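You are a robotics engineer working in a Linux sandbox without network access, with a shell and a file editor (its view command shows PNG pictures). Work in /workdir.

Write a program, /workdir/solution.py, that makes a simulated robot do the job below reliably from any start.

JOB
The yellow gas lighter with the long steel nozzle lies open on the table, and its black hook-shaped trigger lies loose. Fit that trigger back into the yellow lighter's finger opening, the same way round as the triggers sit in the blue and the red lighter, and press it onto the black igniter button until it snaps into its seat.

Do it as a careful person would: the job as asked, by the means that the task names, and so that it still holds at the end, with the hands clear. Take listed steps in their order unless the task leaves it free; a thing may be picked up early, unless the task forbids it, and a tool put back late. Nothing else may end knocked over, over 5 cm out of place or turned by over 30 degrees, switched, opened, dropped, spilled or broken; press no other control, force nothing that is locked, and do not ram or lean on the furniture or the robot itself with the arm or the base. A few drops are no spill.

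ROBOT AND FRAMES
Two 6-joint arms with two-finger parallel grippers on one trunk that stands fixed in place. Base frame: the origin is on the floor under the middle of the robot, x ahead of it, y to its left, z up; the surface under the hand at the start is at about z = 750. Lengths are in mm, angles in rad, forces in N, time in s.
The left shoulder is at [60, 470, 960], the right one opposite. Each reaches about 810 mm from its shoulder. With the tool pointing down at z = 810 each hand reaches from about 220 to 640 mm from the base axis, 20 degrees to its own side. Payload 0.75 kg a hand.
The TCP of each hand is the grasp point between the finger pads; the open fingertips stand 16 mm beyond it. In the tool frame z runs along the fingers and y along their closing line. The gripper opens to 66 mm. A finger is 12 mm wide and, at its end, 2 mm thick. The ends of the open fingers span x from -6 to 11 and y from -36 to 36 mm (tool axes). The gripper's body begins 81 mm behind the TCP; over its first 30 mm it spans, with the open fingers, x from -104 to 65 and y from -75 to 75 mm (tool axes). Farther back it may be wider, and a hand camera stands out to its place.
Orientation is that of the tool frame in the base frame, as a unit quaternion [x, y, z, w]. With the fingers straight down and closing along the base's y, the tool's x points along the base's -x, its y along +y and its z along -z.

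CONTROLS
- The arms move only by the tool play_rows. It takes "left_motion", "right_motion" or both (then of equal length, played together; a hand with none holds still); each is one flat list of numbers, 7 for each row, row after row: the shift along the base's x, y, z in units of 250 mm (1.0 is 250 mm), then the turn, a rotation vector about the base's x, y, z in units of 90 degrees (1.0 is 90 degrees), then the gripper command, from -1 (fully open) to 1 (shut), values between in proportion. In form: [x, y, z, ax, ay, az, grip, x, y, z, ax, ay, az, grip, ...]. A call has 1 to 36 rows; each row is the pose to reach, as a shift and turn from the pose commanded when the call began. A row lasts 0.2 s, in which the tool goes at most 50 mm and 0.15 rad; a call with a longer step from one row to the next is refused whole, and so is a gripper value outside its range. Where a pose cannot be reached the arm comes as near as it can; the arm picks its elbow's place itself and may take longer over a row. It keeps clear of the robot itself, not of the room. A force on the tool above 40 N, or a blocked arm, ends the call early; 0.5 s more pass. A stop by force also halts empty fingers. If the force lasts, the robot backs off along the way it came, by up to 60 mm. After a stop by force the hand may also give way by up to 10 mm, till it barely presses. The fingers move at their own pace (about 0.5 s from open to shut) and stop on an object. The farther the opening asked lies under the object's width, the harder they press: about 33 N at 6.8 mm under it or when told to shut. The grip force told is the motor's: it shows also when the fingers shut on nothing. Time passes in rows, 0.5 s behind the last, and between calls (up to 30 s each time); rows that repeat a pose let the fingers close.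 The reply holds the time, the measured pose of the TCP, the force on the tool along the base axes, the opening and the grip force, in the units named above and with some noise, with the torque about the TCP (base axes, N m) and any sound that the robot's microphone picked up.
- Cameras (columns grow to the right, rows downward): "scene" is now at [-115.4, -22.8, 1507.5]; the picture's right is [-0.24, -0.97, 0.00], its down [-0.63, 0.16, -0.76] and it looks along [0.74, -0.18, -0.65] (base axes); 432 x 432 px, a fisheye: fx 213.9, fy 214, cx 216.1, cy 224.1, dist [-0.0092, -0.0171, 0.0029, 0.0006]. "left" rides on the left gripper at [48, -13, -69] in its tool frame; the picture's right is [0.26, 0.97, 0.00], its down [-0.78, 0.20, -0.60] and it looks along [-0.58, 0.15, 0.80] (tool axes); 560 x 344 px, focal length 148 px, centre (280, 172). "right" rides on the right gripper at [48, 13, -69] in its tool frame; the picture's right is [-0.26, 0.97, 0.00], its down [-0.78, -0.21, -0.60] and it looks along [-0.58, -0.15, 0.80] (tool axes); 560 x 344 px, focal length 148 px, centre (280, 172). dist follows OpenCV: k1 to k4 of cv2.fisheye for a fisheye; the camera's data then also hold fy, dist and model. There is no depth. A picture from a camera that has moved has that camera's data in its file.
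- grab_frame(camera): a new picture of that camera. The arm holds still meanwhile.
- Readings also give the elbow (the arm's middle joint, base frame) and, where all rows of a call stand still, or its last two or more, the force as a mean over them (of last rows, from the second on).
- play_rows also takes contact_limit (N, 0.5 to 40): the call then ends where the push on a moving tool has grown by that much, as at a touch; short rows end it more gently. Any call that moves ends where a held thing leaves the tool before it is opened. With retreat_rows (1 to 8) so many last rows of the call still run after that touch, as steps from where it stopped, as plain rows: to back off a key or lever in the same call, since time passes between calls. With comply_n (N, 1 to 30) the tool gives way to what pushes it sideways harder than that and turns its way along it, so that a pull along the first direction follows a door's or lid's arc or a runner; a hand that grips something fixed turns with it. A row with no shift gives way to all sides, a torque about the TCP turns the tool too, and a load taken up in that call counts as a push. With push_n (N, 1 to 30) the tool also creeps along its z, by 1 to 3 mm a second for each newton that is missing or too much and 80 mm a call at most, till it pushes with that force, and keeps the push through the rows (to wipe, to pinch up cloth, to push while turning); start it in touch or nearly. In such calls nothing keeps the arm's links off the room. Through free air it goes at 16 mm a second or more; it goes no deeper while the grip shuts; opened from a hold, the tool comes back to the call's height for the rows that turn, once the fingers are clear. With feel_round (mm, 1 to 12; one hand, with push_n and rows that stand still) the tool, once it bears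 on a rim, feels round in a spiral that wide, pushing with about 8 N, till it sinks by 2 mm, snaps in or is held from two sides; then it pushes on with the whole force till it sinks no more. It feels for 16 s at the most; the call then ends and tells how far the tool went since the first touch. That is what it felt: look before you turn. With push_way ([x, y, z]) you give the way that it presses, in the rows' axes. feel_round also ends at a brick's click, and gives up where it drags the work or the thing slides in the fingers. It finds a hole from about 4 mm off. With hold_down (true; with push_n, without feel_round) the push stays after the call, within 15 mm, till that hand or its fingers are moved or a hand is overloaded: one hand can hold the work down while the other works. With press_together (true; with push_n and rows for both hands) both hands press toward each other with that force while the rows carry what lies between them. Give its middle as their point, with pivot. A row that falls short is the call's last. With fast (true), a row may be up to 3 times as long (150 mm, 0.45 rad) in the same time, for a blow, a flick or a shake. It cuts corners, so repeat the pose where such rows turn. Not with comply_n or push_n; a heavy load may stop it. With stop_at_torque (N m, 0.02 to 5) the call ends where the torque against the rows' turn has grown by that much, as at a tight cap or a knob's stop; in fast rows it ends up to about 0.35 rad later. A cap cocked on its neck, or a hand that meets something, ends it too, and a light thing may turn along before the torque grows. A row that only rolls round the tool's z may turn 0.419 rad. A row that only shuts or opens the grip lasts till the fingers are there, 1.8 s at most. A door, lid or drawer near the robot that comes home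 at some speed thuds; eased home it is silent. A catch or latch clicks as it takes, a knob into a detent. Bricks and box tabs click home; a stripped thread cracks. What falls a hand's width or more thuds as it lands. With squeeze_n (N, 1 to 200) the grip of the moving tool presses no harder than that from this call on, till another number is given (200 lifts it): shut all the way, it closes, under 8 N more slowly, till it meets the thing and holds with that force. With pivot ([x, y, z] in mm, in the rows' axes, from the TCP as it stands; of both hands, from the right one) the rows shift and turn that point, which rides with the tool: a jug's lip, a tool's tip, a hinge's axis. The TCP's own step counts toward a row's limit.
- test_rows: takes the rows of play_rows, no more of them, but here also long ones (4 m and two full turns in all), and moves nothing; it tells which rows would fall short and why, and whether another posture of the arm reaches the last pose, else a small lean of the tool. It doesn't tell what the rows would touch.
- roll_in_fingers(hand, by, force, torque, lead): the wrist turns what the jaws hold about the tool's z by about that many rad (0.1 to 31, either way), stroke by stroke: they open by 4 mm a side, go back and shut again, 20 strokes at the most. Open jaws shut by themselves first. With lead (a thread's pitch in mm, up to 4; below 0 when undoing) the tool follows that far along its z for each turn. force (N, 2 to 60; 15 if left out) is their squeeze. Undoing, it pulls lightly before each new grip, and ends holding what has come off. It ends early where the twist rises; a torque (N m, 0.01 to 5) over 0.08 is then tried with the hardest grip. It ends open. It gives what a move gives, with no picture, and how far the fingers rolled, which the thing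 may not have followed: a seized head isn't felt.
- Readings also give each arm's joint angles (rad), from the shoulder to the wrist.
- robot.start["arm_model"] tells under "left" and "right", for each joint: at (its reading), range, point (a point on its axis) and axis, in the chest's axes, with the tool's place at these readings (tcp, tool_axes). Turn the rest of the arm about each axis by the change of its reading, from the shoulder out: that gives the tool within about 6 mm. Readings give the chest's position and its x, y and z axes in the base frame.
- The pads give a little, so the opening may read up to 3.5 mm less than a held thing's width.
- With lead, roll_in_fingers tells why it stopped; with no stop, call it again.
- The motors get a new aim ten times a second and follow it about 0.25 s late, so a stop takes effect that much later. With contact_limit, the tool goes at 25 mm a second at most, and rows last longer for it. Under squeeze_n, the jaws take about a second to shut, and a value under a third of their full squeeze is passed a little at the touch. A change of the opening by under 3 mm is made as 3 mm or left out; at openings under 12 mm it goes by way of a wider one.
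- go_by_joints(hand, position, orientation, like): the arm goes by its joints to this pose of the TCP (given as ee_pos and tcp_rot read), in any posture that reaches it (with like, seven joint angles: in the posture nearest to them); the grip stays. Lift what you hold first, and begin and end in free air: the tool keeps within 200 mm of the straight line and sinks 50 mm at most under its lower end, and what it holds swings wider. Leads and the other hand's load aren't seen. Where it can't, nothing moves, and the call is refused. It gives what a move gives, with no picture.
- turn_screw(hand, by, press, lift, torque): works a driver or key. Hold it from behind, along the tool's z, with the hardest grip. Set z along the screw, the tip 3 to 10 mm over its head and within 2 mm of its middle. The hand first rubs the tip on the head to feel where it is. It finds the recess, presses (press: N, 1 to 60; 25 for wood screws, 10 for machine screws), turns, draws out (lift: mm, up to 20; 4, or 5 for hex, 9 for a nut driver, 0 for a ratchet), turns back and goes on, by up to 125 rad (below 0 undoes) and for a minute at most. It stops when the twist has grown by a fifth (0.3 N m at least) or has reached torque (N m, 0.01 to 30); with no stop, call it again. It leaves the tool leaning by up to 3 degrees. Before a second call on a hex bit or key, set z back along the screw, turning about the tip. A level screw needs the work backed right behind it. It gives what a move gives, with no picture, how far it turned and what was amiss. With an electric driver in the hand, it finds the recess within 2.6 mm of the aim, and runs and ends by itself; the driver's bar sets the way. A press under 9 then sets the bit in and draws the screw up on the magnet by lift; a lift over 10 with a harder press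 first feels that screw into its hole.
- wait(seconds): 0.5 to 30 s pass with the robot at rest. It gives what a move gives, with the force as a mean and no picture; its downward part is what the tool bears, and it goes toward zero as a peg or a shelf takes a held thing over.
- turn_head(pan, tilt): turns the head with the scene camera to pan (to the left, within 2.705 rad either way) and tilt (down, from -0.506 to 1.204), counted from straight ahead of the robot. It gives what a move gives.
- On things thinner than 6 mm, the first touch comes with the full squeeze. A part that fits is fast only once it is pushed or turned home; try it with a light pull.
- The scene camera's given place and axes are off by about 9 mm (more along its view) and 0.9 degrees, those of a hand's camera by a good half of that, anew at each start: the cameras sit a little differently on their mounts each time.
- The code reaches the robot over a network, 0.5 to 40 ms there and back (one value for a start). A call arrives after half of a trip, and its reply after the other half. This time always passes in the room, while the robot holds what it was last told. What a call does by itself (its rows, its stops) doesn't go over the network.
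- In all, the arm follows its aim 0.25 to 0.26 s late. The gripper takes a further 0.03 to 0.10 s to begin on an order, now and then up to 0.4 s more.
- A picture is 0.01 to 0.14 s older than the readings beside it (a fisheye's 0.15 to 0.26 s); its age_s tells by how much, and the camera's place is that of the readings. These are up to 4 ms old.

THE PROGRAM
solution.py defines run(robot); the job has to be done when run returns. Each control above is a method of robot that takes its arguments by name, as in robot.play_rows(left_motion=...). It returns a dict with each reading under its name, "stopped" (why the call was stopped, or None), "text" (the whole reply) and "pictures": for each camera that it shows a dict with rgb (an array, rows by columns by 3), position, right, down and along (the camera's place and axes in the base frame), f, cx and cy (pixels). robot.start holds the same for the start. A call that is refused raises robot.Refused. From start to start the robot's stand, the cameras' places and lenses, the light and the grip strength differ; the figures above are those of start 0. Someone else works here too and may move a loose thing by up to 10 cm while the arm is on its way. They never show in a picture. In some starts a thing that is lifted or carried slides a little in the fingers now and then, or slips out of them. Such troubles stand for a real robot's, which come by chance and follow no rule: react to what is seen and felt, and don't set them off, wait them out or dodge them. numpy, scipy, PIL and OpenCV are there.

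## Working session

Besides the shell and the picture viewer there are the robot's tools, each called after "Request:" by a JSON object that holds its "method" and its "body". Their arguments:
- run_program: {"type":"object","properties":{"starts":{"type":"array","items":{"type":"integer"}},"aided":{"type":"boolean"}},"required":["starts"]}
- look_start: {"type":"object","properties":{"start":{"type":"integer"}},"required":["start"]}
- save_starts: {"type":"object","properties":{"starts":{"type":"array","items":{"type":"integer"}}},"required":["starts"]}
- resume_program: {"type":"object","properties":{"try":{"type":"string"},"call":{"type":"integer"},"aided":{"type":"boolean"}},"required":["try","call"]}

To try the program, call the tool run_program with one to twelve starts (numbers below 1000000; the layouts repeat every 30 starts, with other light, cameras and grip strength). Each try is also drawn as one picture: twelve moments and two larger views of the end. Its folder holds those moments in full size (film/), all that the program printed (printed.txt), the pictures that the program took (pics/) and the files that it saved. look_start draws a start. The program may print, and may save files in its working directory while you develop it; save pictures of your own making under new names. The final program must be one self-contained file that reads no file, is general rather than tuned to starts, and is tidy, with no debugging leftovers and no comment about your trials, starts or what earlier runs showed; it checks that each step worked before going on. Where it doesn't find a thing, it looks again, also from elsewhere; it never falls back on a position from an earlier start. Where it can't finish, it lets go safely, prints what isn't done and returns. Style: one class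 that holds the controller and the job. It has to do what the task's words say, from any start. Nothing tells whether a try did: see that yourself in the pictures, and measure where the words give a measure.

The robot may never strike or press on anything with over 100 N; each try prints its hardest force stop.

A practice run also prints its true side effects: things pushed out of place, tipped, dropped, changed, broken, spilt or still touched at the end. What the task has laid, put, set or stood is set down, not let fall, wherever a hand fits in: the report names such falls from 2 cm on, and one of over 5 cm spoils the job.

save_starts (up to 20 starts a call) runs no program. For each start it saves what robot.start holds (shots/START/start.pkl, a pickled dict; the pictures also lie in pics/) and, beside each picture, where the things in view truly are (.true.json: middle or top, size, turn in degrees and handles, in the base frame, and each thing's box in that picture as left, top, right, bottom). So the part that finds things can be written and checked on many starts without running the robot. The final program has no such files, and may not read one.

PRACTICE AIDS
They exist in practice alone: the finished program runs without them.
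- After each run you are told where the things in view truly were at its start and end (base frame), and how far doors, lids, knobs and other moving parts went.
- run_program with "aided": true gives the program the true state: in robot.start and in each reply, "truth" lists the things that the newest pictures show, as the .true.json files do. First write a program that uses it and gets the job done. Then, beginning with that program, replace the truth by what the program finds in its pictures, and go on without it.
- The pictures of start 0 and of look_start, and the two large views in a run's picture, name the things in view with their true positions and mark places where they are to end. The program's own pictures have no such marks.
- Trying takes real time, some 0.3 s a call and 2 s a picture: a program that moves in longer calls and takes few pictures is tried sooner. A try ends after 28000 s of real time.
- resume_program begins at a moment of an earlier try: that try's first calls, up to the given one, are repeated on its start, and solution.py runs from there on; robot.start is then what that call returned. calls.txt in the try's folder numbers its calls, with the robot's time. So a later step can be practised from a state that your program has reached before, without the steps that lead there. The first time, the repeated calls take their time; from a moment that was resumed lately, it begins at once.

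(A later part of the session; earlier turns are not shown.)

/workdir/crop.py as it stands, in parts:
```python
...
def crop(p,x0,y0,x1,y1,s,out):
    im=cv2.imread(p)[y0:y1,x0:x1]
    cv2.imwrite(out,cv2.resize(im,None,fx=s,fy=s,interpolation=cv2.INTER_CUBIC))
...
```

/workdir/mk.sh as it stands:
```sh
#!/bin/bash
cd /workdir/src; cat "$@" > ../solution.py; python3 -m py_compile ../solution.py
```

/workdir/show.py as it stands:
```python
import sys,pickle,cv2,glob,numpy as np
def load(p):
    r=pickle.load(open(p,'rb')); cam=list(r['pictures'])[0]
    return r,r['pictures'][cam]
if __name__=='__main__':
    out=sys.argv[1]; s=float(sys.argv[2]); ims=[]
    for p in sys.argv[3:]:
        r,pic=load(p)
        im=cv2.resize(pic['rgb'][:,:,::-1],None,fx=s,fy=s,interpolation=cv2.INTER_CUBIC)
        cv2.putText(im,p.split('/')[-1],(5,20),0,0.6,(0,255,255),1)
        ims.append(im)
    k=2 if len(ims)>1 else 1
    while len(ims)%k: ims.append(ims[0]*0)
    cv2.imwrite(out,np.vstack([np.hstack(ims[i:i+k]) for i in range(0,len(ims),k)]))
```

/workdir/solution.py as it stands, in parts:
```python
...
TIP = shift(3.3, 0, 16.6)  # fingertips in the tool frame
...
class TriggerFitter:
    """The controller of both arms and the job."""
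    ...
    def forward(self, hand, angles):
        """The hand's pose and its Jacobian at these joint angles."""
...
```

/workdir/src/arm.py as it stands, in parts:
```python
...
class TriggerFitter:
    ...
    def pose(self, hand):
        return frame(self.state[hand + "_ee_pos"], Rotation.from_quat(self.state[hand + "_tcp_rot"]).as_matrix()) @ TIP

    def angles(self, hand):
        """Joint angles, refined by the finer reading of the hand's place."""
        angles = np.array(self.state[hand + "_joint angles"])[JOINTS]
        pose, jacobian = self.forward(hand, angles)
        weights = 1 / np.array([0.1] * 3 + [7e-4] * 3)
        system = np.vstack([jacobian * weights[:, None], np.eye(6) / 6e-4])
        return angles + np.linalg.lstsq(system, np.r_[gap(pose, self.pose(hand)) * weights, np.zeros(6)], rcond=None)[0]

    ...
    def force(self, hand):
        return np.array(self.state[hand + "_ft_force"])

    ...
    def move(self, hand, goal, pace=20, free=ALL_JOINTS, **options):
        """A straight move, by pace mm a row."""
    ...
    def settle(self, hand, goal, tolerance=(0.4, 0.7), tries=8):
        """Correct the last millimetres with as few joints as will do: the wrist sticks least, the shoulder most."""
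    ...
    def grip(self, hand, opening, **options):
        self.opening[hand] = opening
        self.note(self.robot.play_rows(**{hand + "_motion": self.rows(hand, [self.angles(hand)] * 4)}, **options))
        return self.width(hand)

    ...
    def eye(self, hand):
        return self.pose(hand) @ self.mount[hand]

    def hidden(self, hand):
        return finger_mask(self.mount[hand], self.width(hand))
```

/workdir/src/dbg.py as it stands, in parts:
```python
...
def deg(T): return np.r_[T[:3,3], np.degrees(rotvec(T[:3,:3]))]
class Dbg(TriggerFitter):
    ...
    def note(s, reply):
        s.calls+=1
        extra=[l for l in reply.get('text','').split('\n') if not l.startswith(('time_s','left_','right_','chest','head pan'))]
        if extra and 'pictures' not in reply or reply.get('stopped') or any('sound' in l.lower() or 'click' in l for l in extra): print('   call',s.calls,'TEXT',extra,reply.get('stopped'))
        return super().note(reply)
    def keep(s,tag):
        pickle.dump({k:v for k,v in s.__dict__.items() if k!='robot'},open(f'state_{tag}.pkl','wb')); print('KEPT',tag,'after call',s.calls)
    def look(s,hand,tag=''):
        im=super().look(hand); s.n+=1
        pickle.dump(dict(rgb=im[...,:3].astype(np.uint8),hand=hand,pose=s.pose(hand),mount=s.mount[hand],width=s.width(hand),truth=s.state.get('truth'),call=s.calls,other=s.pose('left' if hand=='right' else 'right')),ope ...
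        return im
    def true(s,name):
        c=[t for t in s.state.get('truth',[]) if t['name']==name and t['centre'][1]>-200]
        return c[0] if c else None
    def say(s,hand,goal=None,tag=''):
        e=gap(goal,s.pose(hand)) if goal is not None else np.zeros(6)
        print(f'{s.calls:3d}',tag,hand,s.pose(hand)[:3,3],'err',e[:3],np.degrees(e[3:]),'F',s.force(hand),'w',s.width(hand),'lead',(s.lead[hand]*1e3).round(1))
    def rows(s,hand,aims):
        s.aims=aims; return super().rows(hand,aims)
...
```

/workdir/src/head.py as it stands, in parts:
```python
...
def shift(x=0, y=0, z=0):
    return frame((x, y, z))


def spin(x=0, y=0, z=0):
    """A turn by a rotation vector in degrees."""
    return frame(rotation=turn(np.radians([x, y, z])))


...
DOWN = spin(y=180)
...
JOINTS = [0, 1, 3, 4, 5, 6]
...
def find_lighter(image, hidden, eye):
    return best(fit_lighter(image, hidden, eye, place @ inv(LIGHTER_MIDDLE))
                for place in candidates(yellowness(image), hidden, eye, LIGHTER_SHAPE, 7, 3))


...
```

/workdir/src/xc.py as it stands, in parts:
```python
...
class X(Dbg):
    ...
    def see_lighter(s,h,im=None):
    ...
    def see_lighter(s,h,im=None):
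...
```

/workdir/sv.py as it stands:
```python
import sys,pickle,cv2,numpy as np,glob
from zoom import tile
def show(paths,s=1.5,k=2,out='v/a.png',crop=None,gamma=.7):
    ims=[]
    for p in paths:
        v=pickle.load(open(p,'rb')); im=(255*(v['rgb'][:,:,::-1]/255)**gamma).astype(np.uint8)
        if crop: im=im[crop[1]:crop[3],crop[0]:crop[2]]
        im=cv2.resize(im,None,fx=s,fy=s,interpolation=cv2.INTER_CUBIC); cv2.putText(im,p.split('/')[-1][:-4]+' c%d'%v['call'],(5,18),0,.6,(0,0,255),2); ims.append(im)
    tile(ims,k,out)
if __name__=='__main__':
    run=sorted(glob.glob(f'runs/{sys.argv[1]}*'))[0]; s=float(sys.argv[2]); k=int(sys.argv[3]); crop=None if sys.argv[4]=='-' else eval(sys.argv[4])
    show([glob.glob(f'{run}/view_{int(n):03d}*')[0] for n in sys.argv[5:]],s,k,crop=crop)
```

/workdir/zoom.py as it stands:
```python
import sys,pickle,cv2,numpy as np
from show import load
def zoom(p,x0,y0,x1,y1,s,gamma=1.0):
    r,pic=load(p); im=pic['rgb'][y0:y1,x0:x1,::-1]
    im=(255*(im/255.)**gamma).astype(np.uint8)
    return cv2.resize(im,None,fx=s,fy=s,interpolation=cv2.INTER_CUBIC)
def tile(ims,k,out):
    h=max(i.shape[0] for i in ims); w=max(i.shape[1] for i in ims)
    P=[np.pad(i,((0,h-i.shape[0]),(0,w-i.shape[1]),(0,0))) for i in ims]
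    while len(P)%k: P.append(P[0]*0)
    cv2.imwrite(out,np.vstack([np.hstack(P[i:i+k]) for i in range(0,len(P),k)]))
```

View /workdir/v/a.png

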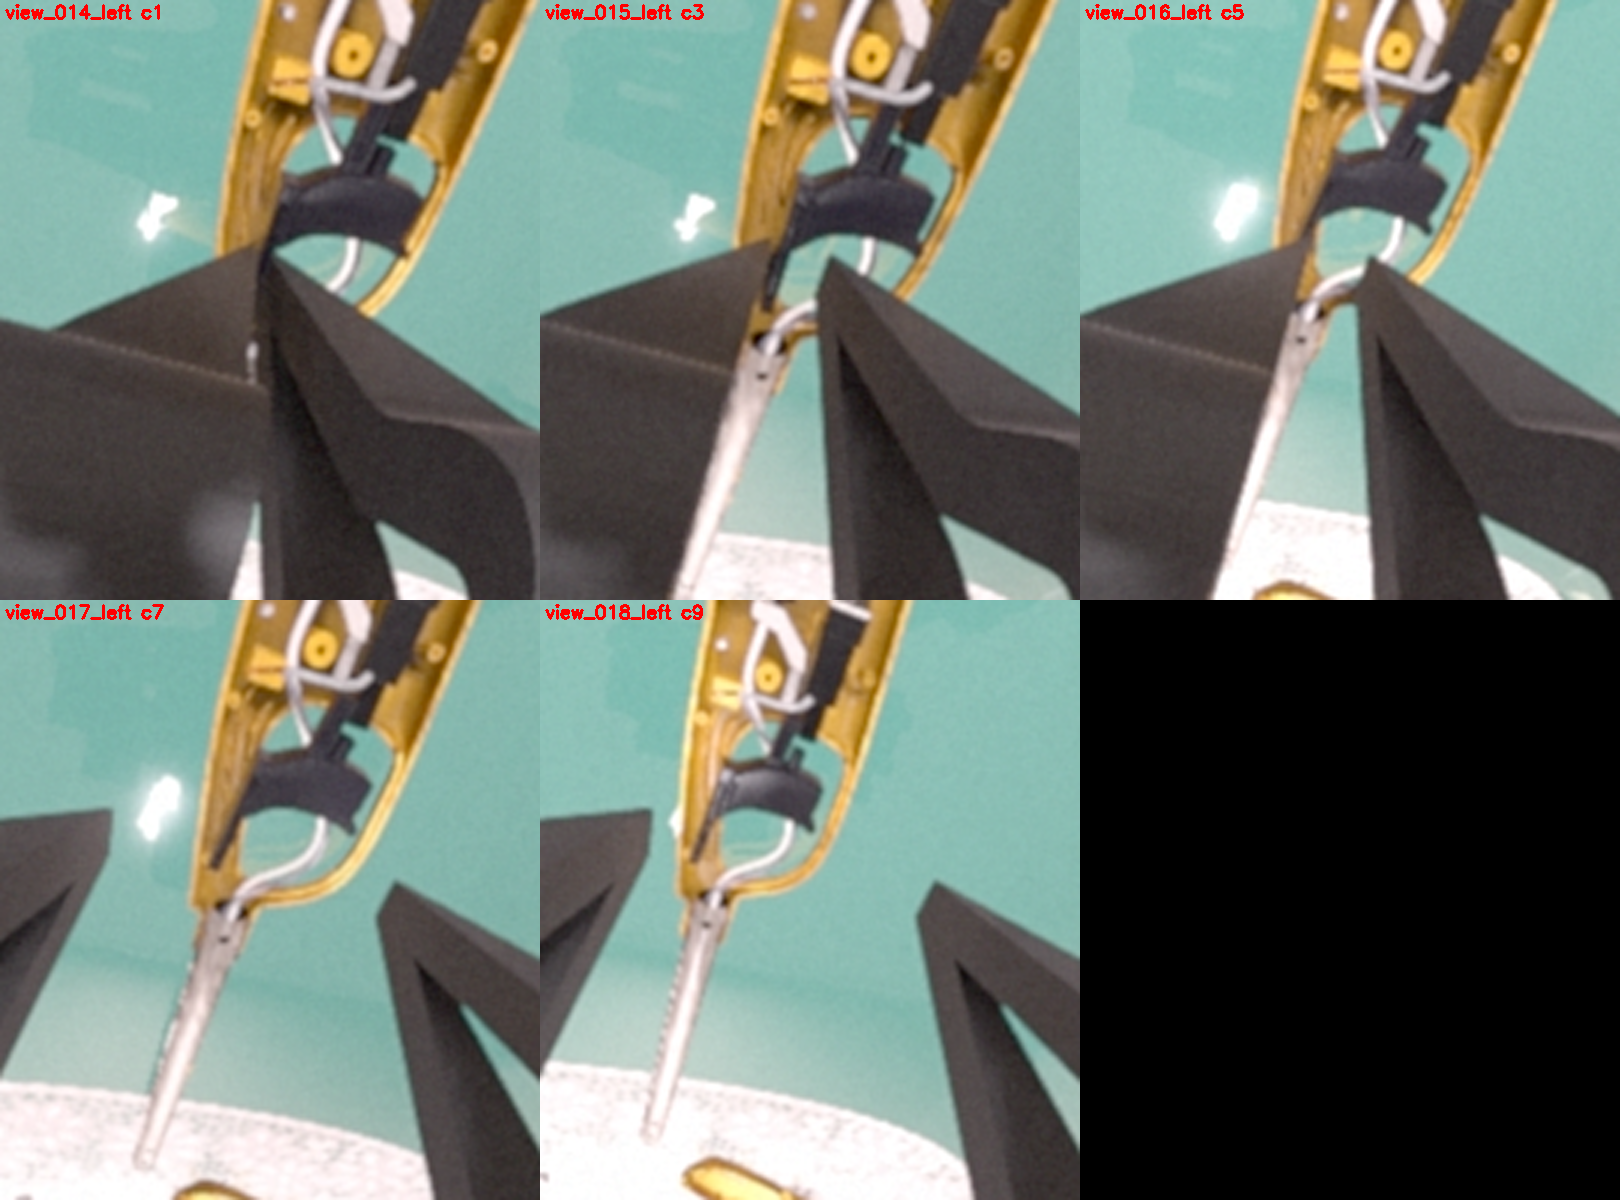

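```bash
cd /workdir; tail -5 runs/014_start0/calls.txt; cat >> src/xc.py <<'E'
    def tru(s,tag=''):
        t=s.true('lighter trigger'); b=s.true('yellow lighter igniter button'); l=s.true('gas lighter'); g=s.true('yellow lighter gas lever')
        if t and l:
            d=spin(z=-l['yaw'])[:3,:3]@(np.array(t['centre'])-l['centre'])
            print('   TRUE',tag,'rel',d.round(1),'yaw',t['yaw']-l['yaw']+100.7,'tilt',t['tilt'],t['foot_top_z'],'L',l['centre'],l['yaw'],l['tilt'],'btn',b and b['now'],'gas',g and g['now'])
        else: print('   TRUE none',t,l)
E
cat > src/x4.py <<'E'
def run(robot):
    c=X(robot,'/workdir/runs/014_start0/state_free.pkl'); h='left'; c.calls=0
    L=find_lighter(c.look(h),c.hidden(h),c.eye(h)); print(deg(L)); 
    c.L[h]=shift(L[0,3],L[1,3],749)@spin(2.4,-.7,0)
    P=shift(-22.5,3.5,0)@spin(z=-90)@DOWN
    c.move(h,c.L[h]@shift(z=45)@P); c.see_lighter(h); c.grip(h,0)
    for up in (25,16,16):
        g=c.L[h]@shift(z=up)@P; ok=c.settle(h,g,(.6,1),tries=4); c.say(h,g,f'up{up} {ok}'); c.see_lighter(h)
    c.keep('over')
    for up in (10,5):
        g=c.L[h]@shift(z=up)@P; ok=c.settle(h,g,(.6,1),tries=4); c.say(h,g,f'up{up} {ok}'); c.see_lighter(h); c.tru()
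    c.keep('in')
    for w in (12,15,18,21,24,27):
        print(w,c.grip(h,w),c.state[h+'_grip_force']); c.say(h); c.look(h); c.tru()
E
./mk.sh head.py arm.py dbg.py xc.py x4.py
```

```text
77 68.3 s grab_frame
78 70.7 s play_rows
79 70.7 s grab_frame
80 72.4 s play_rows
81 72.4 s grab_frame
```

Request:
{"method": "resume_program", "body": {"try": "014_start0", "call": 81, "aided": true}}

```text
start 0: the program ran to its end; ended at 130 s after 39 calls; force stops 0; side effects: lighter is still touched; lighter trigger is still touched; lighter wire is still touched; lighter hose is still touched; picture: runs/015_start0/film.png
truly, at the start (base frame, mm): yellow lighter igniter button middle [277.0, 111.0, 759.0], slid to -0.0 (shut 0.0, open 4.0); lighter trigger middle [385.0, 13.0, 754.0], turned -90.0 degrees; ignition wire middle [305.0, 108.0, 761.0]; gas lighter middle [331.0, 105.0, 757.0], turned 0.0 degrees; gas hose middle [298.0, 105.0, 756.0]; yellow lighter gas lever middle [266.0, 101.0, 761.0], slid to -0.0 (shut 0.0, open 4.0); tape roll middle [572.0, 345.0, 763.0], turned -70.0 degrees; lighter cover middle [548.0, 184.0, 755.0], turned 58.0 degrees; small screwdriver middle [575.0, -7.0, 758.0], turned 51.0 degrees; tweezers middle [505.0, 476.0, 754.0], turned -8.0 degrees; lighter cover middle [525.0, -243.0, 764.0], turned 3.0 degrees; lighter trigger middle [548.0, -239.0, 759.0], turned -90.0 degrees; gas lighter middle [581.0, -240.0, 757.0], turned 3.0 degrees; pliers middle [498.0, 562.0, 758.0], turned -22.0 degrees; tape tile middle [635.0, 425.0, 751.0], turned -82.0 degrees; lighter collar middle [640.0, -16.0, 759.0], turned -174.0 degrees
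truly, at the end (base frame, mm): yellow lighter igniter button middle [276.0, 106.0, 759.0], slid to 0.2 (shut 0.0, open 4.0); ignition wire middle [305.0, 102.0, 758.0]; lighter trigger middle [298.0, 100.0, 760.0], turned -108.0 degrees; gas hose middle [297.0, 102.0, 756.0]; gas lighter middle [330.0, 98.0, 758.0], turned -1.0 degrees; yellow lighter gas lever middle [265.0, 96.0, 761.0], slid to -0.0 (shut 0.0, open 4.0); yellow lighter flame lever middle [255.0, 83.0, 759.0], turned to 0.0 degrees (shut -14.0, open 14.0); lighter cover middle [548.0, 184.0, 755.0], turned 58.0 degrees; small screwdriver middle [575.0, -7.0, 758.0], turned 51.0 degrees; lighter cover middle [525.0, -243.0, 764.0], turned 3.0 degrees; lace mat middle [600.0, 100.0, 750.0], its own corners [[476.0, 273.0, 750.0], [476.0, -73.0, 750.0], [724.0, -74.0, 750.0], [724.0, 273.0, 750.0]], 100% lying open; lighter cover middle [535.0, -317.0, 764.0], turned -4.0 degrees; gas lighter middle [581.0, -240.0, 757.0], turned 3.0 degrees; lighter trigger middle [548.0, -239.0, 759.0], turned -90.0 degrees; gas lighter middle [592.0, -320.0, 757.0], turned -4.0 degrees; lighter trigger middle [558.0, -315.0, 759.0], turned -90.0 degrees
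truly, parts that move: yellow lighter igniter button slides from 0 (shut) to 4 (open) mm: -0 at the start, -0 to 0.2 on the way, 0.2 at the end; yellow lighter gas lever slides from 0 (shut) to 4 (open) mm: -0 at the start, -0 to -0 on the way, -0 at the end; yellow lighter flame lever turns from -14 (shut) to 14 (open) degrees: 0 at the start, 0 to 0 on the way, 0 at the end
 0.01] F [-8.2 11.2  2.5] w 0.0 lead [ 0.7  5.3  2.1  2.2 -1.8  2.3]
   lighter left [336.16 104.4  749.03   2.4   -0.64  -0.05] 0.76/115 ([332.0, 99.0, 757.0], 0.0, 0)
KEPT over after call 17
 21 up10 False left [313.93 108.83 758.84] err [ 0.37  1.33 -0.08] [1.17 0.47 0.39] F [-8.8 12.3  2.4] w 0.0 lead [ 0.7  6.7 -0.6 -0.4  0.5  0.6]
   lighter left [336.24 104.31 749.03   2.4   -0.63  -0.13] 0.74/111 ([332.0, 99.0, 757.0], 0.0, 0)
   TRUE  rel [-31.   1.   2.] yaw -7.299999999999997 tilt 6 [753.0, 766.0] L [332.0, 99.0, 757.0] 0.0 0 btn -0.0 gas -0.0
 26 up5 False left [312.81 108.5  752.46] err [-0.88  0.85 -1.47] [ 0.03 -0.02 -0.2 ] F [-3.9  4.   1.5] w 0.0 lead [ 0.5  5.7 -9.9 -2.5  1.8  2. ]
   lighter left [336.37 104.72 749.05   2.4   -0.62   0.26] 0.72/108 ([332.0, 100.0, 757.0], 1.0, 0)
   TRUE  rel [-31.    1.5   2. ] yaw -8.299999999999997 tilt 6 [753.0, 766.0] L [332.0, 100.0, 757.0] 1.0 0 btn -0.0 gas -0.0
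KEPT in after call 27
12 9.0 0.1
 28  left [312.91 108.35 752.44] err [0. 0. 0.] [0. 0. 0.] F [ 0.5 -1.1  0.6] w 9.0 lead [ 0.5  5.7 -9.9 -2.5  1.8  2. ]
   TRUE  rel [-32.    0.4   2. ] yaw -7.299999999999997 tilt 4 [754.0, 765.0] L [330.0, 99.0, 758.0] -1.0 0 btn 0.2 gas -0.0
15 9.3 0.1
 30  left [312.87 108.23 752.44] err [0. 0. 0.] [0. 0. 0.] F [ 3.2 -3.4  0.2] w 9.3 lead [ 0.5  5.7 -9.9 -2.5  1.8  2. ]
   TRUE  rel [-32.    0.4   2. ] yaw -7.299999999999997 tilt 4 [754.0, 765.0] L [330.0, 99.0, 758.0] -1.0 0 btn 0.2 gas -0.0
18 9.3 0.0
 32  left [313.   107.91 752.63] err [0. 0. 0.] [0. 0. 0.] F [ 1.6 -0.9  0.9] w 9.3 lead [ 0.5  5.7 -9.9 -2.5  1.8  2. ]
   TRUE  rel [-32.    0.4   2. ] yaw -7.299999999999997 tilt 4 [754.0, 765.0] L [330.0, 99.0, 758.0] -1.0 0 btn 0.2 gas -0.0
21 9.3 0.0
 34  left [312.97 107.88 752.73] err [0. 0. 0.] [0. 0. 0.] F [ 2.  -4.3  1.1] w 9.3 lead [ 0.5  5.7 -9.9 -2.5  1.8  2. ]
   TRUE  rel [-32.    0.4   2. ] yaw -7.299999999999997 tilt 4 [754.0, 765.0] L [330.0, 99.0, 758.0] -1.0 0 btn 0.2 gas -0.0
24 9.6 0.1
 36  left [313.07 107.74 752.72] err [0. 0. 0.] [0. 0. 0.] F [ 0.6 -1.2  1.8] w 9.6 lead [ 0.5  5.7 -9.9 -2.5  1.8  2. ]
   TRUE  rel [-32.    1.4   2. ] yaw -7.299999999999997 tilt 3 [755.0, 765.0] L [330.0, 98.0, 758.0] -1.0 0 btn 0.2 gas -0.0
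27 9.6 0.1
 38  left [313.04 107.61 752.81] err [0. 0. 0.] [0. 0. 0.] F [ 2.  -4.2  1.4] w 9.6 lead [ 0.5  5.7 -9.9 -2.5  1.8  2. ]
   TRUE  rel [-32.    1.4   2. ] yaw -6.299999999999997 tilt 3 [755.0, 765.0] L [330.0, 98.0, 758.0] -1.0 0 btn 0.2 gas -0.0
```

```bash
cd /workdir; rm -f v/a.png; ls runs/015_start0 | tr '\n' ' '; head -20 runs/015_start0/printed.txt; python3 sv.py 015 3.5 2 "(150,100,380,260)" 23 25 26 31
```

```text
calls.txt film film.png pics plays.pkl printed.txt solution.py state_in.pkl state_over.pkl view_019_left.pkl view_020_left.pkl view_021_left.pkl view_022_left.pkl view_023_left.pkl view_024_left.pkl view_025_left.pkl view_026_left.pkl view_027_left.pkl view_028_left.pkl view_029_left.pkl view_030_left.pkl view_031_left.pkl [334.28 104.5  749.82   0.21   1.81  -0.22]
   lighter left [335.28 104.63 749.03   2.39  -0.68  -0.23] 0.71/185 ([332.0, 99.0, 757.0], 0.0, 0)
  8 up25 False left [313.33 106.21 775.21] err [ 0.83 -0.97  1.32] [0.77 0.6  0.17] F [-8.6 12.6  2.7] w 0.0 lead [ 0.5  6.3 -1.2  2.6  0.5 -6. ]
   lighter left [335.57 104.67 749.03   2.39  -0.66  -0.04] 0.76/142 ([332.0, 99.0, 757.0], 0.0, 0)
 13 up16 False left [311.39 109.81 763.63] err [-1.5   2.29 -1.27] [-0.29  0.01  0.04] F [-6.2  7.2  0.3] w 0.0 lead [  1.1   6.2 -10.3   0.4   0.9  -2. ]
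   lighter left [336.21 104.58 749.04   2.4   -0.65  -0.02] 0.78/115 ([332.0, 99.0, 757.0], 0.0, 0)
 16 up16 True left [313.5  107.84 764.82] err [-0.03  0.42 -0.1 ] [-0.53 -0.4   0.01] F [-8.2 11.2  2.5] w 0.0 lead [ 0.7  5.3  2.1  2.2 -1.8  2.3]
   lighter left [336.16 104.4  749.03   2.4   -0.64  -0.05] 0.76/115 ([332.0, 99.0, 757.0], 0.0, 0)
KEPT over after call 17
 21 up10 False left [313.93 108.83 758.84] err [ 0.37  1.33 -0.08] [1.17 0.47 0.39] F [-8.8 12.3  2.4] w 0.0 lead [ 0.7  6.7 -0.6 -0.4  0.5  0.6]
   lighter left [336.24 104.31 749.03   2.4   -0.63  -0.13] 0.74/111 ([332.0, 99.0, 757.0], 0.0, 0)
   TRUE  rel [-31.   1.   2.] yaw -7.299999999999997 tilt 6 [753.0, 766.0] L [332.0, 99.0, 757.0] 0.0 0 btn -0.0 gas -0.0
 26 up5 False left [312.81 108.5  752.46] err [-0.88  0.85 -1.47] [ 0.03 -0.02 -0.2 ] F [-3.9  4.   1.5] w 0.0 lead [ 0.5  5.7 -9.9 -2.5  1.8  2. ]
   lighter left [336.37 104.72 749.05   2.4   -0.62   0.26] 0.72/108 ([332.0, 100.0, 757.0], 1.0, 0)
   TRUE  rel [-31.    1.5   2. ] yaw -8.299999999999997 tilt 6 [753.0, 766.0] L [332.0, 100.0, 757.0] 1.0 0 btn -0.0 gas -0.0
KEPT in after call 27
12 9.0 0.1
 28  left [312.91 108.35 752.44] err [0. 0. 0.] [0. 0. 0.] F [ 0.5 -1.1  0.6] w 9.0 lead [ 0.5  5.7 -9.9 -2.5  1.8  2. ]
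   TRUE  rel [-32.    0.4   2. ] yaw -7.299999999999997 tilt 4 [754.0, 765.0] L [330.0, 99.0, 758.0] -1.0 0 btn 0.2 gas -0.0
15 9.3 0.1
```

View /workdir/v/a.png

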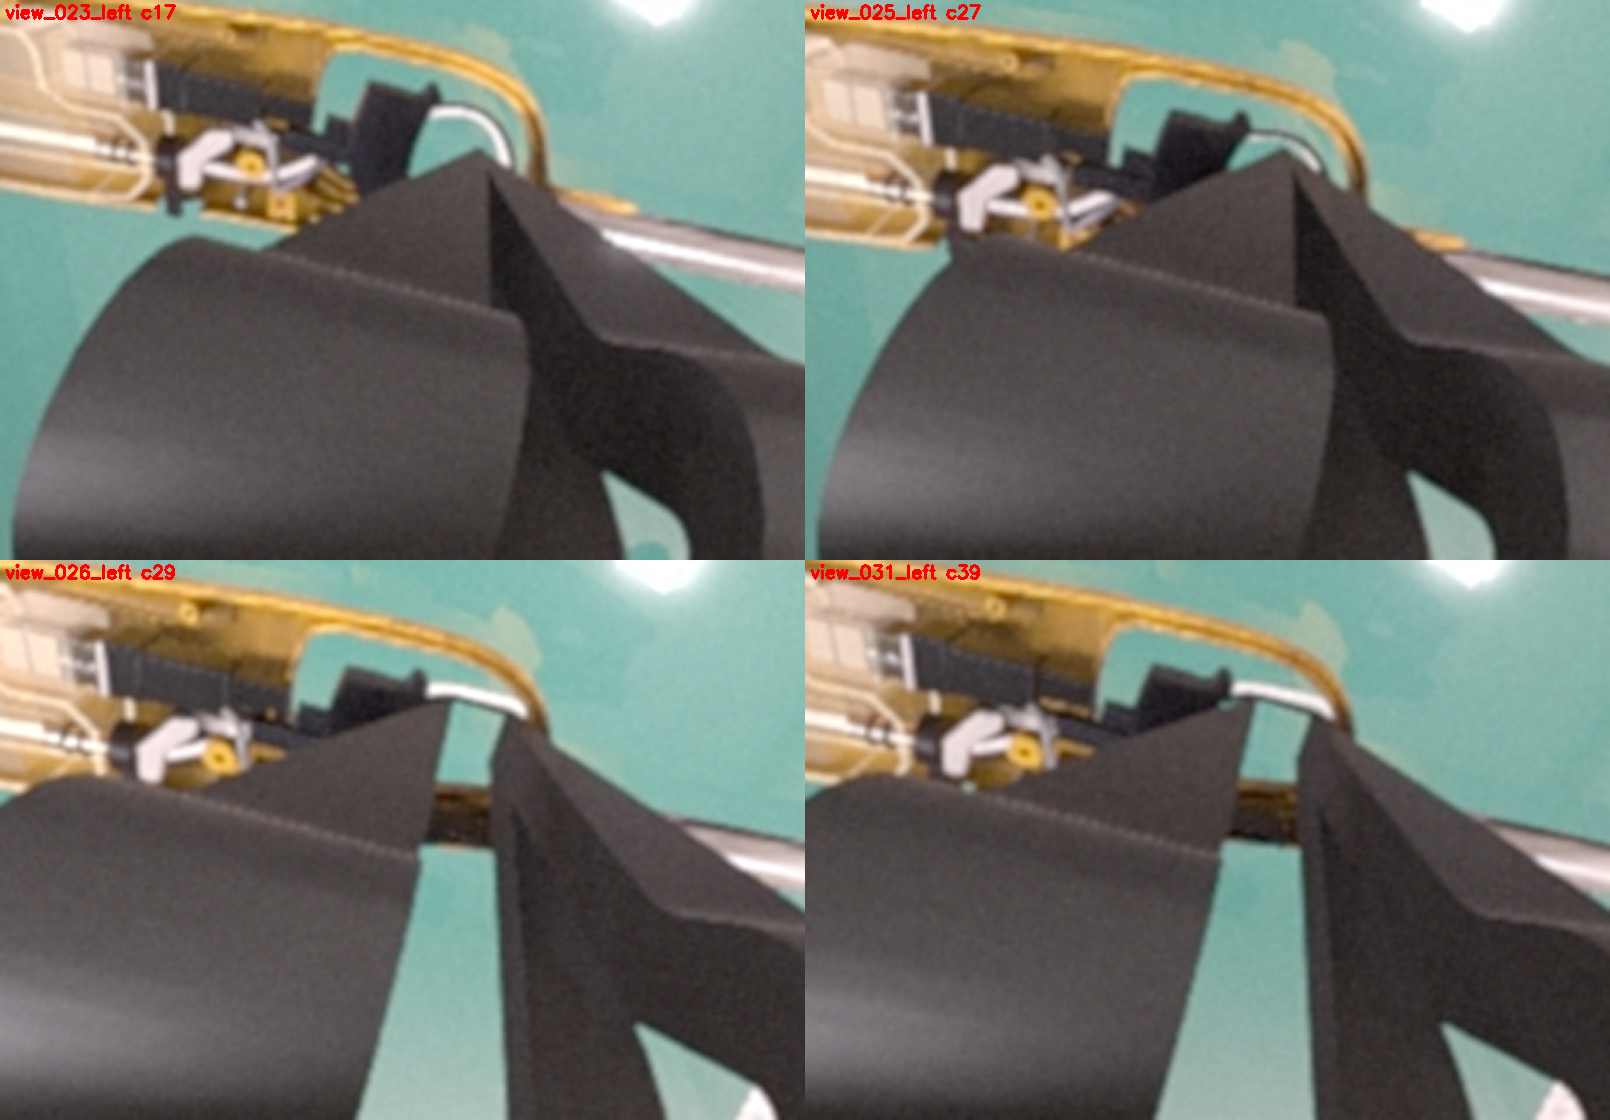

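```bash
cd /workdir; rm -f v/a.png; cat > sv2.py <<'E'
import sys,pickle,cv2,numpy as np,glob
from zoom import tile
run=sorted(glob.glob(f'runs/{sys.argv[1]}*'))[0]; s=float(sys.argv[2]); k=int(sys.argv[3]); crop=eval(sys.argv[4]); ims=[]
for n in sys.argv[5:]:
    v=pickle.load(open(glob.glob(f'{run}/view_{int(n):03d}*')[0],'rb')); im=v['rgb'][crop[1]:crop[3],crop[0]:crop[2],::-1].astype(np.float32)
    im=cv2.resize(im,None,fx=s,fy=s,interpolation=cv2.INTER_CUBIC); im=(255*np.clip((im-8)/130,0,1)**.6).astype(np.uint8); cv2.putText(im,n,(5,18),0,.6,(0,0,255),2); ims.append(im)
tile(ims,k,'v/a.png')
E
python3 sv2.py 015 8 2 "(200,105,300,175)" 20 23 25 31
```

```text
(no output)
```

View /workdir/v/a.png

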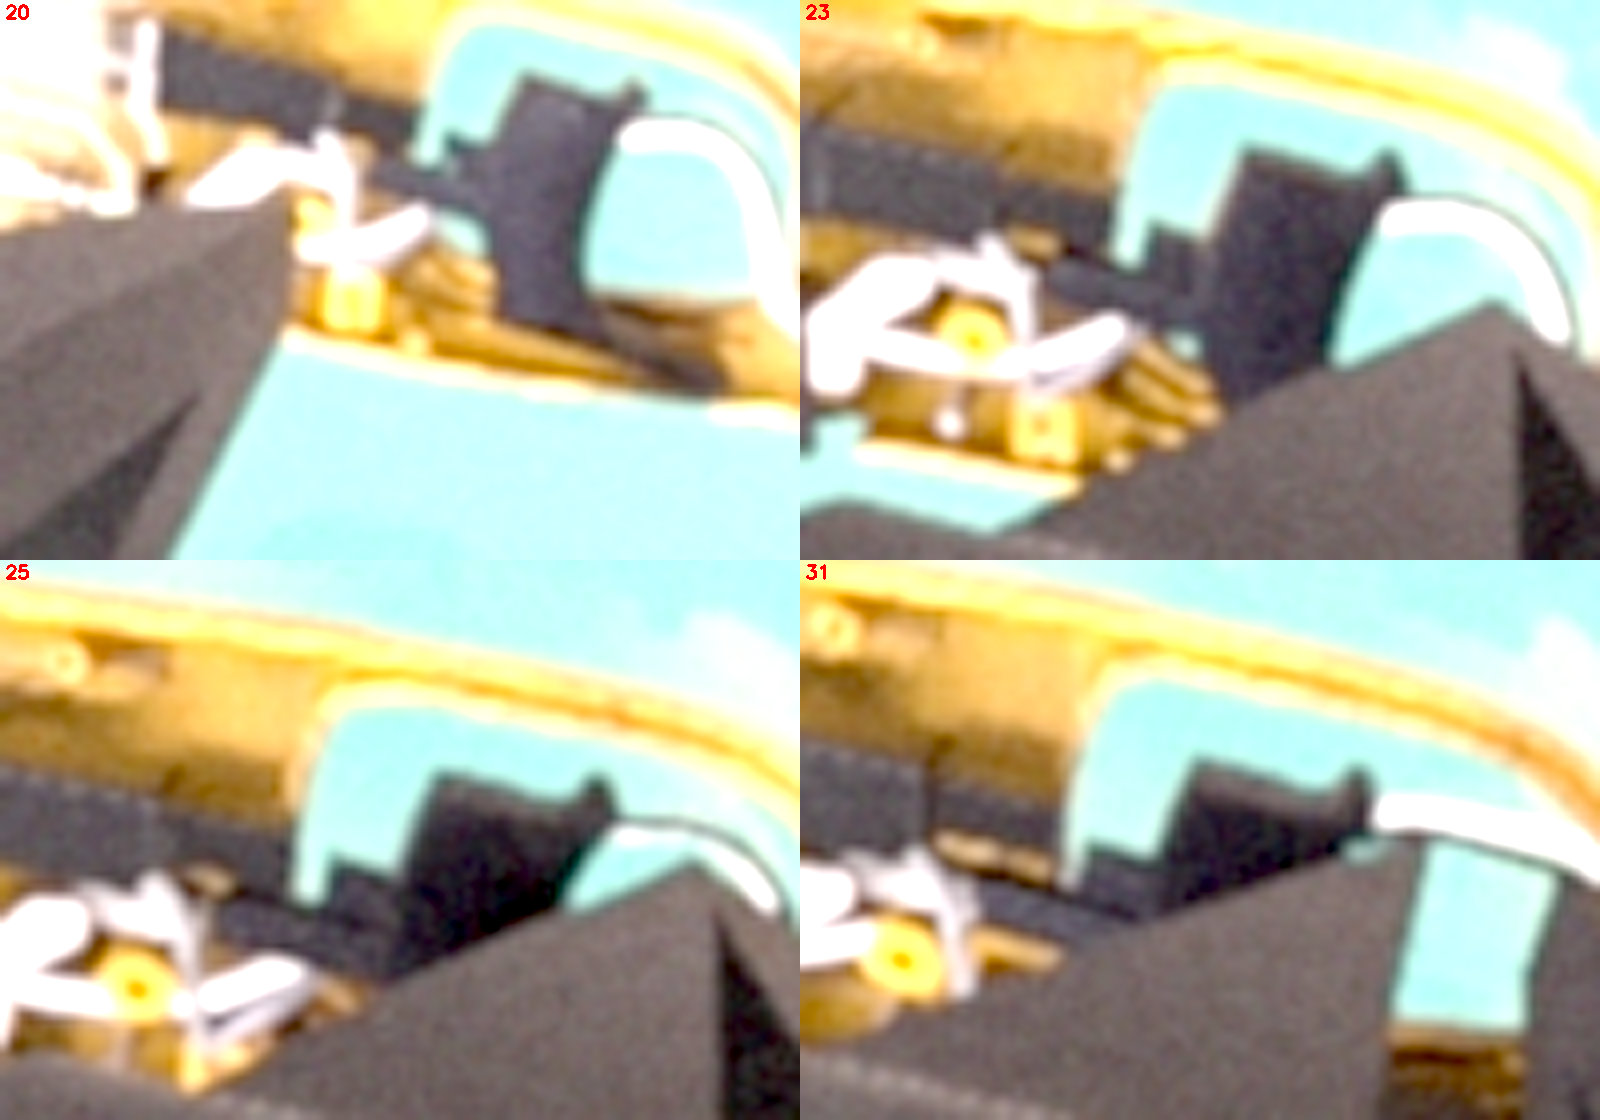

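```bash
cd /workdir; cat > an4.py <<'E'
import pickle,numpy as np,sys
np.set_printoptions(precision=1,suppress=True,linewidth=220,formatter={'float':lambda x:f'{x:6.1f}'})
from solution import *
class R: start=pickle.load(open('shots/0/start.pkl','rb'))
c=TriggerFitter(R)
np.set_printoptions(precision=1,suppress=True,linewidth=220,formatter={'float':lambda x:f'{x:6.1f}'})
P=pickle.load(open(f'runs/{sys.argv[1]}/plays.pkl','rb'))
cum=np.zeros(6); last=None
for p in P:
    if p['hand']!='left': continue
    da=p['aims'][-1]-p['aims'][0]; dq=p['q1']-p['q0']
    if last is not None: cum-=p['q0']-last
    cum+=da-dq; last=p['q1']
    T,J=c.forward('left',p['q1']); 
    F=p['F'].copy(); F[3:]-=np.cross(T[:3,:3]@TIP[:3,3],F[:3])/1e3
    tau=-(J[:3].T@F[:3]/1e3+J[3:].T@F[3:])
    print(f"{p['call']:3d} want",(p['path'][-1]-p['q0']).clip(-.099,.999)*1e3,'got',dq.clip(-.099,.999)*1e3,'cum',cum*1e3,'tau',tau*10)
E
python3 an4.py 015_start0
```

```text
  2 want [ 510.6  375.0  -99.0    3.0  -92.7  512.2] got [ 510.8  379.9  -99.0    0.9  -99.0  510.3] cum [   1.6   14.1  -22.3    3.2   12.0    3.9] tau [   7.1  -16.1  -53.3    2.1  -31.5    0.3]
  4 want [ -58.1  434.8  -99.0    2.0  145.1  -55.9] got [ -55.6  437.7  -99.0   -0.9  135.7  -47.3] cum [  -4.3   16.1  -35.8    6.1   21.3   -8.8] tau [   2.5  -37.3  -73.2    1.2  -54.8   -0.3]
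  6 want [  24.5  119.6   -7.0  -40.8  -99.0  215.9] got [  25.3  118.5    2.6  -48.8  -99.0  213.1] cum [  -1.5   20.1  -45.4    9.4   19.6   -2.0] tau [   8.0  -26.8  -65.7    0.3  -55.9   -0.1]
  8 want [   3.8   61.4  -66.2   -6.2   17.3   12.3] got [   4.4   67.8  -77.4   -7.8   26.0   13.6] cum [  -1.3   13.7  -34.2   10.2   13.3   -3.3] tau [   8.2  -37.6  -73.3    1.0  -58.4    0.6]
 10 want [   0.0    0.0   31.1   -5.5  -41.2   -2.9] got [   0.6   -1.2   32.8   -4.8  -47.1   -2.0] cum [  -2.4    9.9  -30.7    8.7   17.0   -6.9] tau [   3.0   34.6   37.1    1.3   19.7   -0.2]
 11 want [   0.0    0.0    0.0   -2.2    4.8    0.1] got [   0.0   -0.5   10.6   -2.5   -3.9   -0.4] cum [  -2.4    9.2  -42.0    9.0   28.0   -5.2] tau [  -2.9    4.1    7.6   -1.5    6.8   -0.2]
 12 want [   0.0    0.0   -9.0    0.2    7.0    0.6] got [   0.2    0.6   -4.6   -0.1   12.3   -0.1] cum [  -2.6    8.1  -46.5    9.8   22.7   -2.2] tau [   3.2  -33.7  -56.8   -1.0  -41.2    0.3]
 13 want [   0.0    0.0   -5.6   -0.2   -4.3    1.0] got [   0.1    0.4   -8.9   -1.5   -5.3    0.2] cum [  -2.7    7.8  -43.1   11.1   21.4   -1.4] tau [   2.1    1.7    2.0   -0.2   -0.3    0.2]
 14 want [   0.0    0.0    0.0    1.3    5.1    0.7] got [  -0.1   -0.2    0.4    1.7    0.6    0.6] cum [  -2.6    7.9  -43.5   10.7   28.5   -1.3] tau [   3.3   14.2   19.9    2.8   13.6   -0.0]
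 15 want [   0.0    0.0    0.0   -0.1    4.2   -0.1] got [   0.6    0.3   -0.0   -3.6    6.4   -0.3] cum [  -3.2    7.7  -43.4   13.9   26.3   -3.9] tau [   0.9  -15.8  -27.9   -0.6  -20.1    0.4]
 17 want [ -13.3    0.0   21.5   36.6  -33.6  -18.0] got [ -11.4   -0.3   16.9   39.2  -28.6  -18.8] cum [  -6.3    8.0  -33.3   11.3   17.7   -6.1] tau [  -2.5   27.2   37.4    0.0   23.7   -0.4]
 18 want [   0.0    0.0    5.3   -7.9   -5.5    4.1] got [  -0.4   -0.6    6.9   -7.4   -9.1    6.6] cum [  -4.7    8.5  -34.9    8.5   21.4   -5.4] tau [  -3.3   30.7   40.2   -1.7   24.8    0.0]
 20 want [   0.0    0.0   10.8   -0.0  -12.0   -3.6] got [  -0.1   -1.3   13.9   -0.6  -14.3   -6.4] cum [  -4.6    9.8  -36.4    9.7   22.4   -5.1] tau [  -1.4   68.2   80.6    0.8   47.0    0.0]
 24 want [  -0.1  -41.9  -13.5    0.9   56.0   -2.5] got [  -0.8  -31.5  -16.8    3.8   56.4    0.1] cum [  -4.5  -29.0  -37.5   11.2   22.1   -8.9] tau [  -0.5  -37.4  -11.1   -0.9    9.8   -0.3]
 26 want [  51.3  -99.0  842.3  -27.3  -99.0  -99.0] got [  46.0  -99.0  831.1  -21.1  -99.0  -99.0] cum [   2.0   -8.5  -21.1    3.4    1.5   -1.9] tau [   4.4   -0.4   51.1    3.3   33.0    0.1]
 28 want [ -12.4   99.3  -88.3   23.8   84.5  -19.0] got [ -10.1   79.1  -67.3   23.2   70.7  -22.6] cum [  -3.9   36.4  -50.1    6.4   19.0    0.4] tau [  -2.7  -13.9  -51.9   -1.7  -29.3   -0.4]
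 29 want [  -2.3   20.2  -21.0    0.6   13.8    3.7] got [  -2.8   24.0  -25.9    3.9   19.2    0.7] cum [  -3.4   32.6  -45.2    3.2   13.6    6.0] tau [  -2.9  -14.5  -52.3   -2.6  -30.6   -0.2]
 31 want [   0.0    0.0   21.1   -1.9  -41.3   -5.2] got [   0.4    0.4    9.6   -5.2  -34.7   -1.2] cum [  -3.2   24.5  -28.5    4.8    4.6   -5.1] tau [  -3.1   19.7   27.8   -2.0    9.7   -0.7]
 32 want [   0.0    0.0   10.7    2.3   -5.6   -3.2] got [  -0.7   -0.3   12.1    6.3   -8.4  -10.0] cum [  -2.2   24.9  -29.9    2.4    7.4    1.7] tau [   0.1   17.0   18.8    0.2    6.1   -0.3]
 33 want [   0.0    0.0    0.0   -2.4    0.6    5.4] got [  -0.0    0.2    0.4   -0.0   -0.1   -0.0] cum [  -2.1   24.6  -31.3   -1.5   10.4    9.7] tau [   2.3   14.4   15.6    0.7    3.8   -0.1]
 34 want [   0.0    0.0    0.0   -2.3   -0.1    5.3] got [  -0.2   -0.2    1.5   -4.4   -4.0    7.3] cum [  -1.9   24.8  -32.8    0.6   12.6    7.7] tau [  -0.5   21.9   33.0   -0.3   12.6    0.1]
 35 want [   0.0    0.0   -2.8    2.6    6.2   -2.5] got [   0.5    0.6    1.5    0.3    5.3    0.2] cum [  -2.5   24.2  -40.8    5.3   13.5    1.0] tau [  -1.0   -9.8  -34.7   -0.1  -18.4    0.3]
 36 want [   0.0    0.0   -5.3    1.0    2.3   -1.4] got [  -0.5    0.3   -3.2   -0.5    5.8    0.8] cum [  -2.0   23.9  -43.0    6.8   10.0   -1.1] tau [  -2.4  -13.5  -42.5   -1.0  -22.6    0.0]
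 37 want [   0.0    0.0    0.0    2.5   -7.4   -3.0] got [  -0.5   -0.2   -0.3    7.4   -5.7   -5.7] cum [  -1.5   24.1  -40.3    1.9    6.0    1.5] tau [  -5.5  -11.9  -32.7   -1.6  -20.5    0.4]
 38 want [   0.0    0.0    0.0   -3.6   -1.1    1.4] got [   0.2    0.2   -0.4   -3.1   -8.4    0.0] cum [  -1.7   23.9  -39.9   -0.2   13.3    6.9] tau [   1.1    3.6    2.2   -0.4   -1.9   -0.4]
 40 want [   0.0    0.0   -3.7    0.0   14.2   -1.0] got [   0.1   -0.0   -0.0    0.1    8.4   -0.0] cum [  -1.8   23.9  -46.6    0.5   21.4    0.6] tau [   2.3  -20.3  -40.1    1.1  -18.2    0.2]
 41 want [   0.0    0.0   -3.6   -0.3    5.8   -0.7] got [  -0.7    0.2  -11.4   -0.3   17.7   -0.4] cum [  -1.2   23.7  -38.9    0.5    9.5    0.2] tau [  -1.7  -16.4  -48.5   -1.0  -25.9   -0.0]
 42 want [   0.0    0.0    7.4    1.7  -11.5   -1.9] got [   0.0    0.2    0.1    0.2   -4.6   -0.0] cum [  -1.4   23.6  -26.4    3.7    0.3   -1.6] tau [  -0.1   22.7   23.8    0.8    6.0    0.2]
 43 want [   0.0    0.0    7.0    1.4   -6.5   -1.8] got [  -0.4   -0.1    6.8    0.7   -8.9   -1.4] cum [  -1.1   23.7  -26.1    4.4    2.7   -2.1] tau [  -1.2   23.5   29.2    0.8    9.6    0.3]
 44 want [   0.0    0.0    0.0    1.6    2.9   -1.3] got [   0.2    0.2    0.3    0.1   -0.1    0.1] cum [  -1.5   23.5  -28.8    6.0    8.0   -3.4] tau [  -0.2   20.3   24.6    1.3    8.0    0.7]
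 45 want [   0.0    0.0    0.0    1.1    2.2   -0.9] got [  -0.0    0.4    4.8   -0.8   -2.1    0.3] cum [  -1.5   23.1  -33.6    7.8   12.4   -4.5] tau [  -2.7   24.1   36.6    0.1   14.5    0.3]
 46 want [   0.0    0.0   -5.7    1.9    5.7   -1.2] got [   0.0   -0.3    1.0    0.0   -0.6    0.0] cum [  -1.6   23.5  -40.8    9.8   18.7   -5.8] tau [   1.5    6.3    7.1    1.8    3.8    0.6]
 47 want [   0.0    0.0   -6.1    1.8    5.5   -1.1] got [   0.2    0.7   -0.7    7.4    7.5   -1.5] cum [  -1.8   22.7  -46.3    4.2   16.6   -5.4] tau [  -1.5  -19.1  -42.2   -0.5  -20.4   -0.1]
  4 want [   0.2  -30.9   -2.8    0.1   33.2   -0.7] got [  -0.5  -29.1   -0.8    2.1   27.7    3.4] cum [  -0.9   -3.6  -89.8   -0.4   97.9  -26.9] tau [   1.0  -27.4   -2.1    1.7   11.0    0.8]
  8 want [   3.8  -71.8   73.9   -1.1   -3.4    4.4] got [   4.1  -71.8   75.4   -2.4    2.6   14.6] cum [  -0.3   -3.0  -75.9   -0.5   91.3  -28.9] tau [   1.7   -3.8   47.4    0.5   35.5   -0.1]
  2 want [  11.5   -4.5  -27.5  -20.4    6.6  -99.0] got [   6.7    3.7  -42.1   -3.5   38.7  -99.0] cum [   4.8  -11.5  -67.7  -15.7   63.0  -20.5] tau [   1.0  -29.3   -9.4    0.9    2.4    0.2]
  5 want [   1.4   31.4   25.4  -21.3  -80.2   14.5] got [   0.4   41.1   23.4  -19.6  -74.7   10.3] cum [   6.2   25.6  -59.4  -22.2   58.3   -4.6] tau [   1.4   26.8   25.3    1.0    5.3   -0.2]
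  6 want [   0.0    0.0  -16.0    1.6   19.4    1.2] got [   0.3    1.1   -8.3    0.5   11.8    4.0] cum [   3.8   22.8  -75.1  -18.7   69.5   -7.4] tau [  -1.8  -17.6  -56.1   -1.1  -29.3    0.4]
  7 want [   0.0    0.0   -9.7    0.4   10.4   -2.1] got [  -0.4   -0.0   -5.0   -0.0    7.0   -0.2] cum [   4.2   22.8  -79.8  -20.1   72.9  -11.9] tau [   0.2  -12.0  -47.7    0.3  -26.1    0.6]
  8 want [   0.0    0.0   -4.7    1.3    3.4   -2.8] got [   0.2    0.2  -10.5   -0.0    7.6   -0.0] cum [   3.9   22.6  -74.0  -18.4   68.7  -14.6] tau [  -0.3  -10.4  -49.0    0.1  -27.4    0.4]
 10 want [   0.0    0.0   42.7   -4.4  -73.2    5.2] got [  -1.0   -0.8   37.9   -5.3  -72.7   10.5] cum [   4.9   23.4  -64.0  -21.3   65.8  -12.0] tau [   2.2   19.3   15.9    0.4    1.9   -0.1]
 11 want [   0.0    0.0    6.2    3.5   -2.6   -7.9] got [   0.6    0.9    7.4    4.4   -3.1  -12.6] cum [   3.5   22.5  -65.2  -20.7   66.4   -9.9] tau [  -3.0   23.3   28.1    0.4    8.4    0.3]
 12 want [   0.0    0.0    0.0   -2.9   -2.4    6.6] got [  -1.0    0.1    2.9   -4.5   -8.9    9.1] cum [   4.4   22.4  -69.3  -20.7   72.2   -9.8] tau [  -2.9   24.5   30.0   -1.0    9.3   -0.2]
 13 want [   0.0    0.0   -6.1    4.5   12.3   -5.4] got [  -0.4   -0.1    0.2    5.4   13.1   -5.2] cum [   4.5   22.5  -78.4  -20.1   73.7  -12.6] tau [  -4.4  -12.6  -33.4   -2.1  -15.7   -0.2]
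 15 want [   0.0    0.0   -6.1   -2.8   -3.1    1.0] got [  -0.1    0.0   -3.4   -4.8   -0.5    0.1] cum [   4.2   22.5  -81.2  -19.6   68.3   -7.7] tau [   0.6  -10.6  -40.1   -1.7  -25.4   -0.4]
 16 want [   0.0    0.0    0.0    2.0   -7.9    0.9] got [   0.0    0.9   -3.7    1.0    0.1    1.5] cum [   4.1   21.6  -75.0  -17.1   60.4   -8.2] tau [  -2.6  -15.0  -50.1   -0.4  -29.1    0.9]
 18 want [   0.0   20.4  -14.1    1.2    6.5   -0.9] got [   0.0   29.6  -19.5   -1.0    3.4    1.5] cum [   4.1   26.1  -75.8  -15.0   67.1  -14.9] tau [  -2.7  -11.9  -52.6   -1.7  -29.2   -0.1]
 19 want [   0.0    0.0  -12.0    2.9   27.5   -3.0] got [  -0.0    0.6  -11.7    6.7   22.6   -7.3] cum [   4.1   23.3  -78.9  -18.7   71.9  -10.6] tau [   0.3  -16.0  -50.1    0.1  -25.9    0.1]
 20 want [   0.0    0.0    0.0   -3.9    3.7    4.4] got [  -0.2   -0.0   -0.0   -0.1    2.1    0.5] cum [   4.3   23.4  -76.5  -24.0   73.5   -4.2] tau [  -3.2   -8.1  -31.9   -1.8  -16.3   -0.2]
 21 want [   0.0    0.0    0.0   -3.2    1.6    3.3] got [   0.1    0.3   -1.0   -9.1    7.2   13.5] cum [   4.0   23.1  -75.5  -18.1   67.9  -14.3] tau [  -1.4  -13.9  -50.7   -0.5  -27.1    0.2]
 23 want [   0.0    0.0   20.1    3.5  -41.8   -9.4] got [  -0.3    0.2   10.6    6.1  -37.0  -15.4] cum [   4.4   22.9  -61.5  -19.1   60.8  -10.9] tau [  -2.6   21.3   21.4   -0.8    5.1   -0.1]
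 24 want [   0.0    0.0    9.1   -1.7   -4.3    5.2] got [   0.0   -0.4   11.4   -5.7  -10.2   12.2] cum [   4.0   23.3  -63.8  -16.7   66.6  -15.3] tau [  -1.8   21.2   19.9   -1.0    4.5   -0.1]
 25 want [   0.0    0.0    0.0    3.6    2.0   -6.7] got [   0.2    0.9    3.2    4.8   -0.7  -13.5] cum [   3.9   22.4  -67.1  -16.3   71.7  -11.1] tau [  -5.8   24.3   28.4   -0.9    8.6    0.2]
 26 want [   0.0    0.0   -6.4   -1.4    7.9    7.0] got [  -0.0    0.4   -0.5   -0.1    1.8    1.8] cum [   3.9   22.0  -75.3  -19.2   77.7   -3.3] tau [  -4.9   -0.8  -15.6   -1.1   -8.0    0.6]
```

```bash
cd /workdir; cat > src/x5.py <<'E'
def run(robot):
    c=X(robot); h='left'
    c.move('right',shift(300,-250,920)@DOWN)
    c.move(h,shift(320,90,860)@DOWN); c.move(h,shift(314,98,810)@DOWN)
    aim=c.angles(h)+c.lead[h]; log=[]
    def go(tag,steps,hold=1):
        nonlocal aim
        aims=[aim]+[aim+np.array(s)*1e-3 for s in steps]; aims+= [aims[-1]]*hold
        c.note(robot.play_rows(left_motion=TriggerFitter.rows(c,h,aims))); aim=aims[-1]
        log.append(dict(tag=tag,aim=aim,q=c.angles(h),raw=np.array(c.state[h+'_joint angles'])[JOINTS],F=np.r_[c.force(h),c.state[h+'_ft_torque']],t=c.state['time_s'],pose=c.pose(h)))
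    E=np.eye(6)
    for k in range(4): go('zero',[np.zeros(6)])
    for j,st,n in ((2,2,12),(4,1,12),(0,.7,10),(1,5,12),(3,1,10)):
        for sg,m in ((1,n),(-1,2*n),(1,n)):
            for k in range(m): go(f'st{j}',[E[j]*st*sg])
            for k in range(2): go('zero',[np.zeros(6)])
    pickle.dump(log,open('log.pkl','wb'))
E
./mk.sh head.py arm.py dbg.py xc.py x5.py
```

```text
(no output)
```

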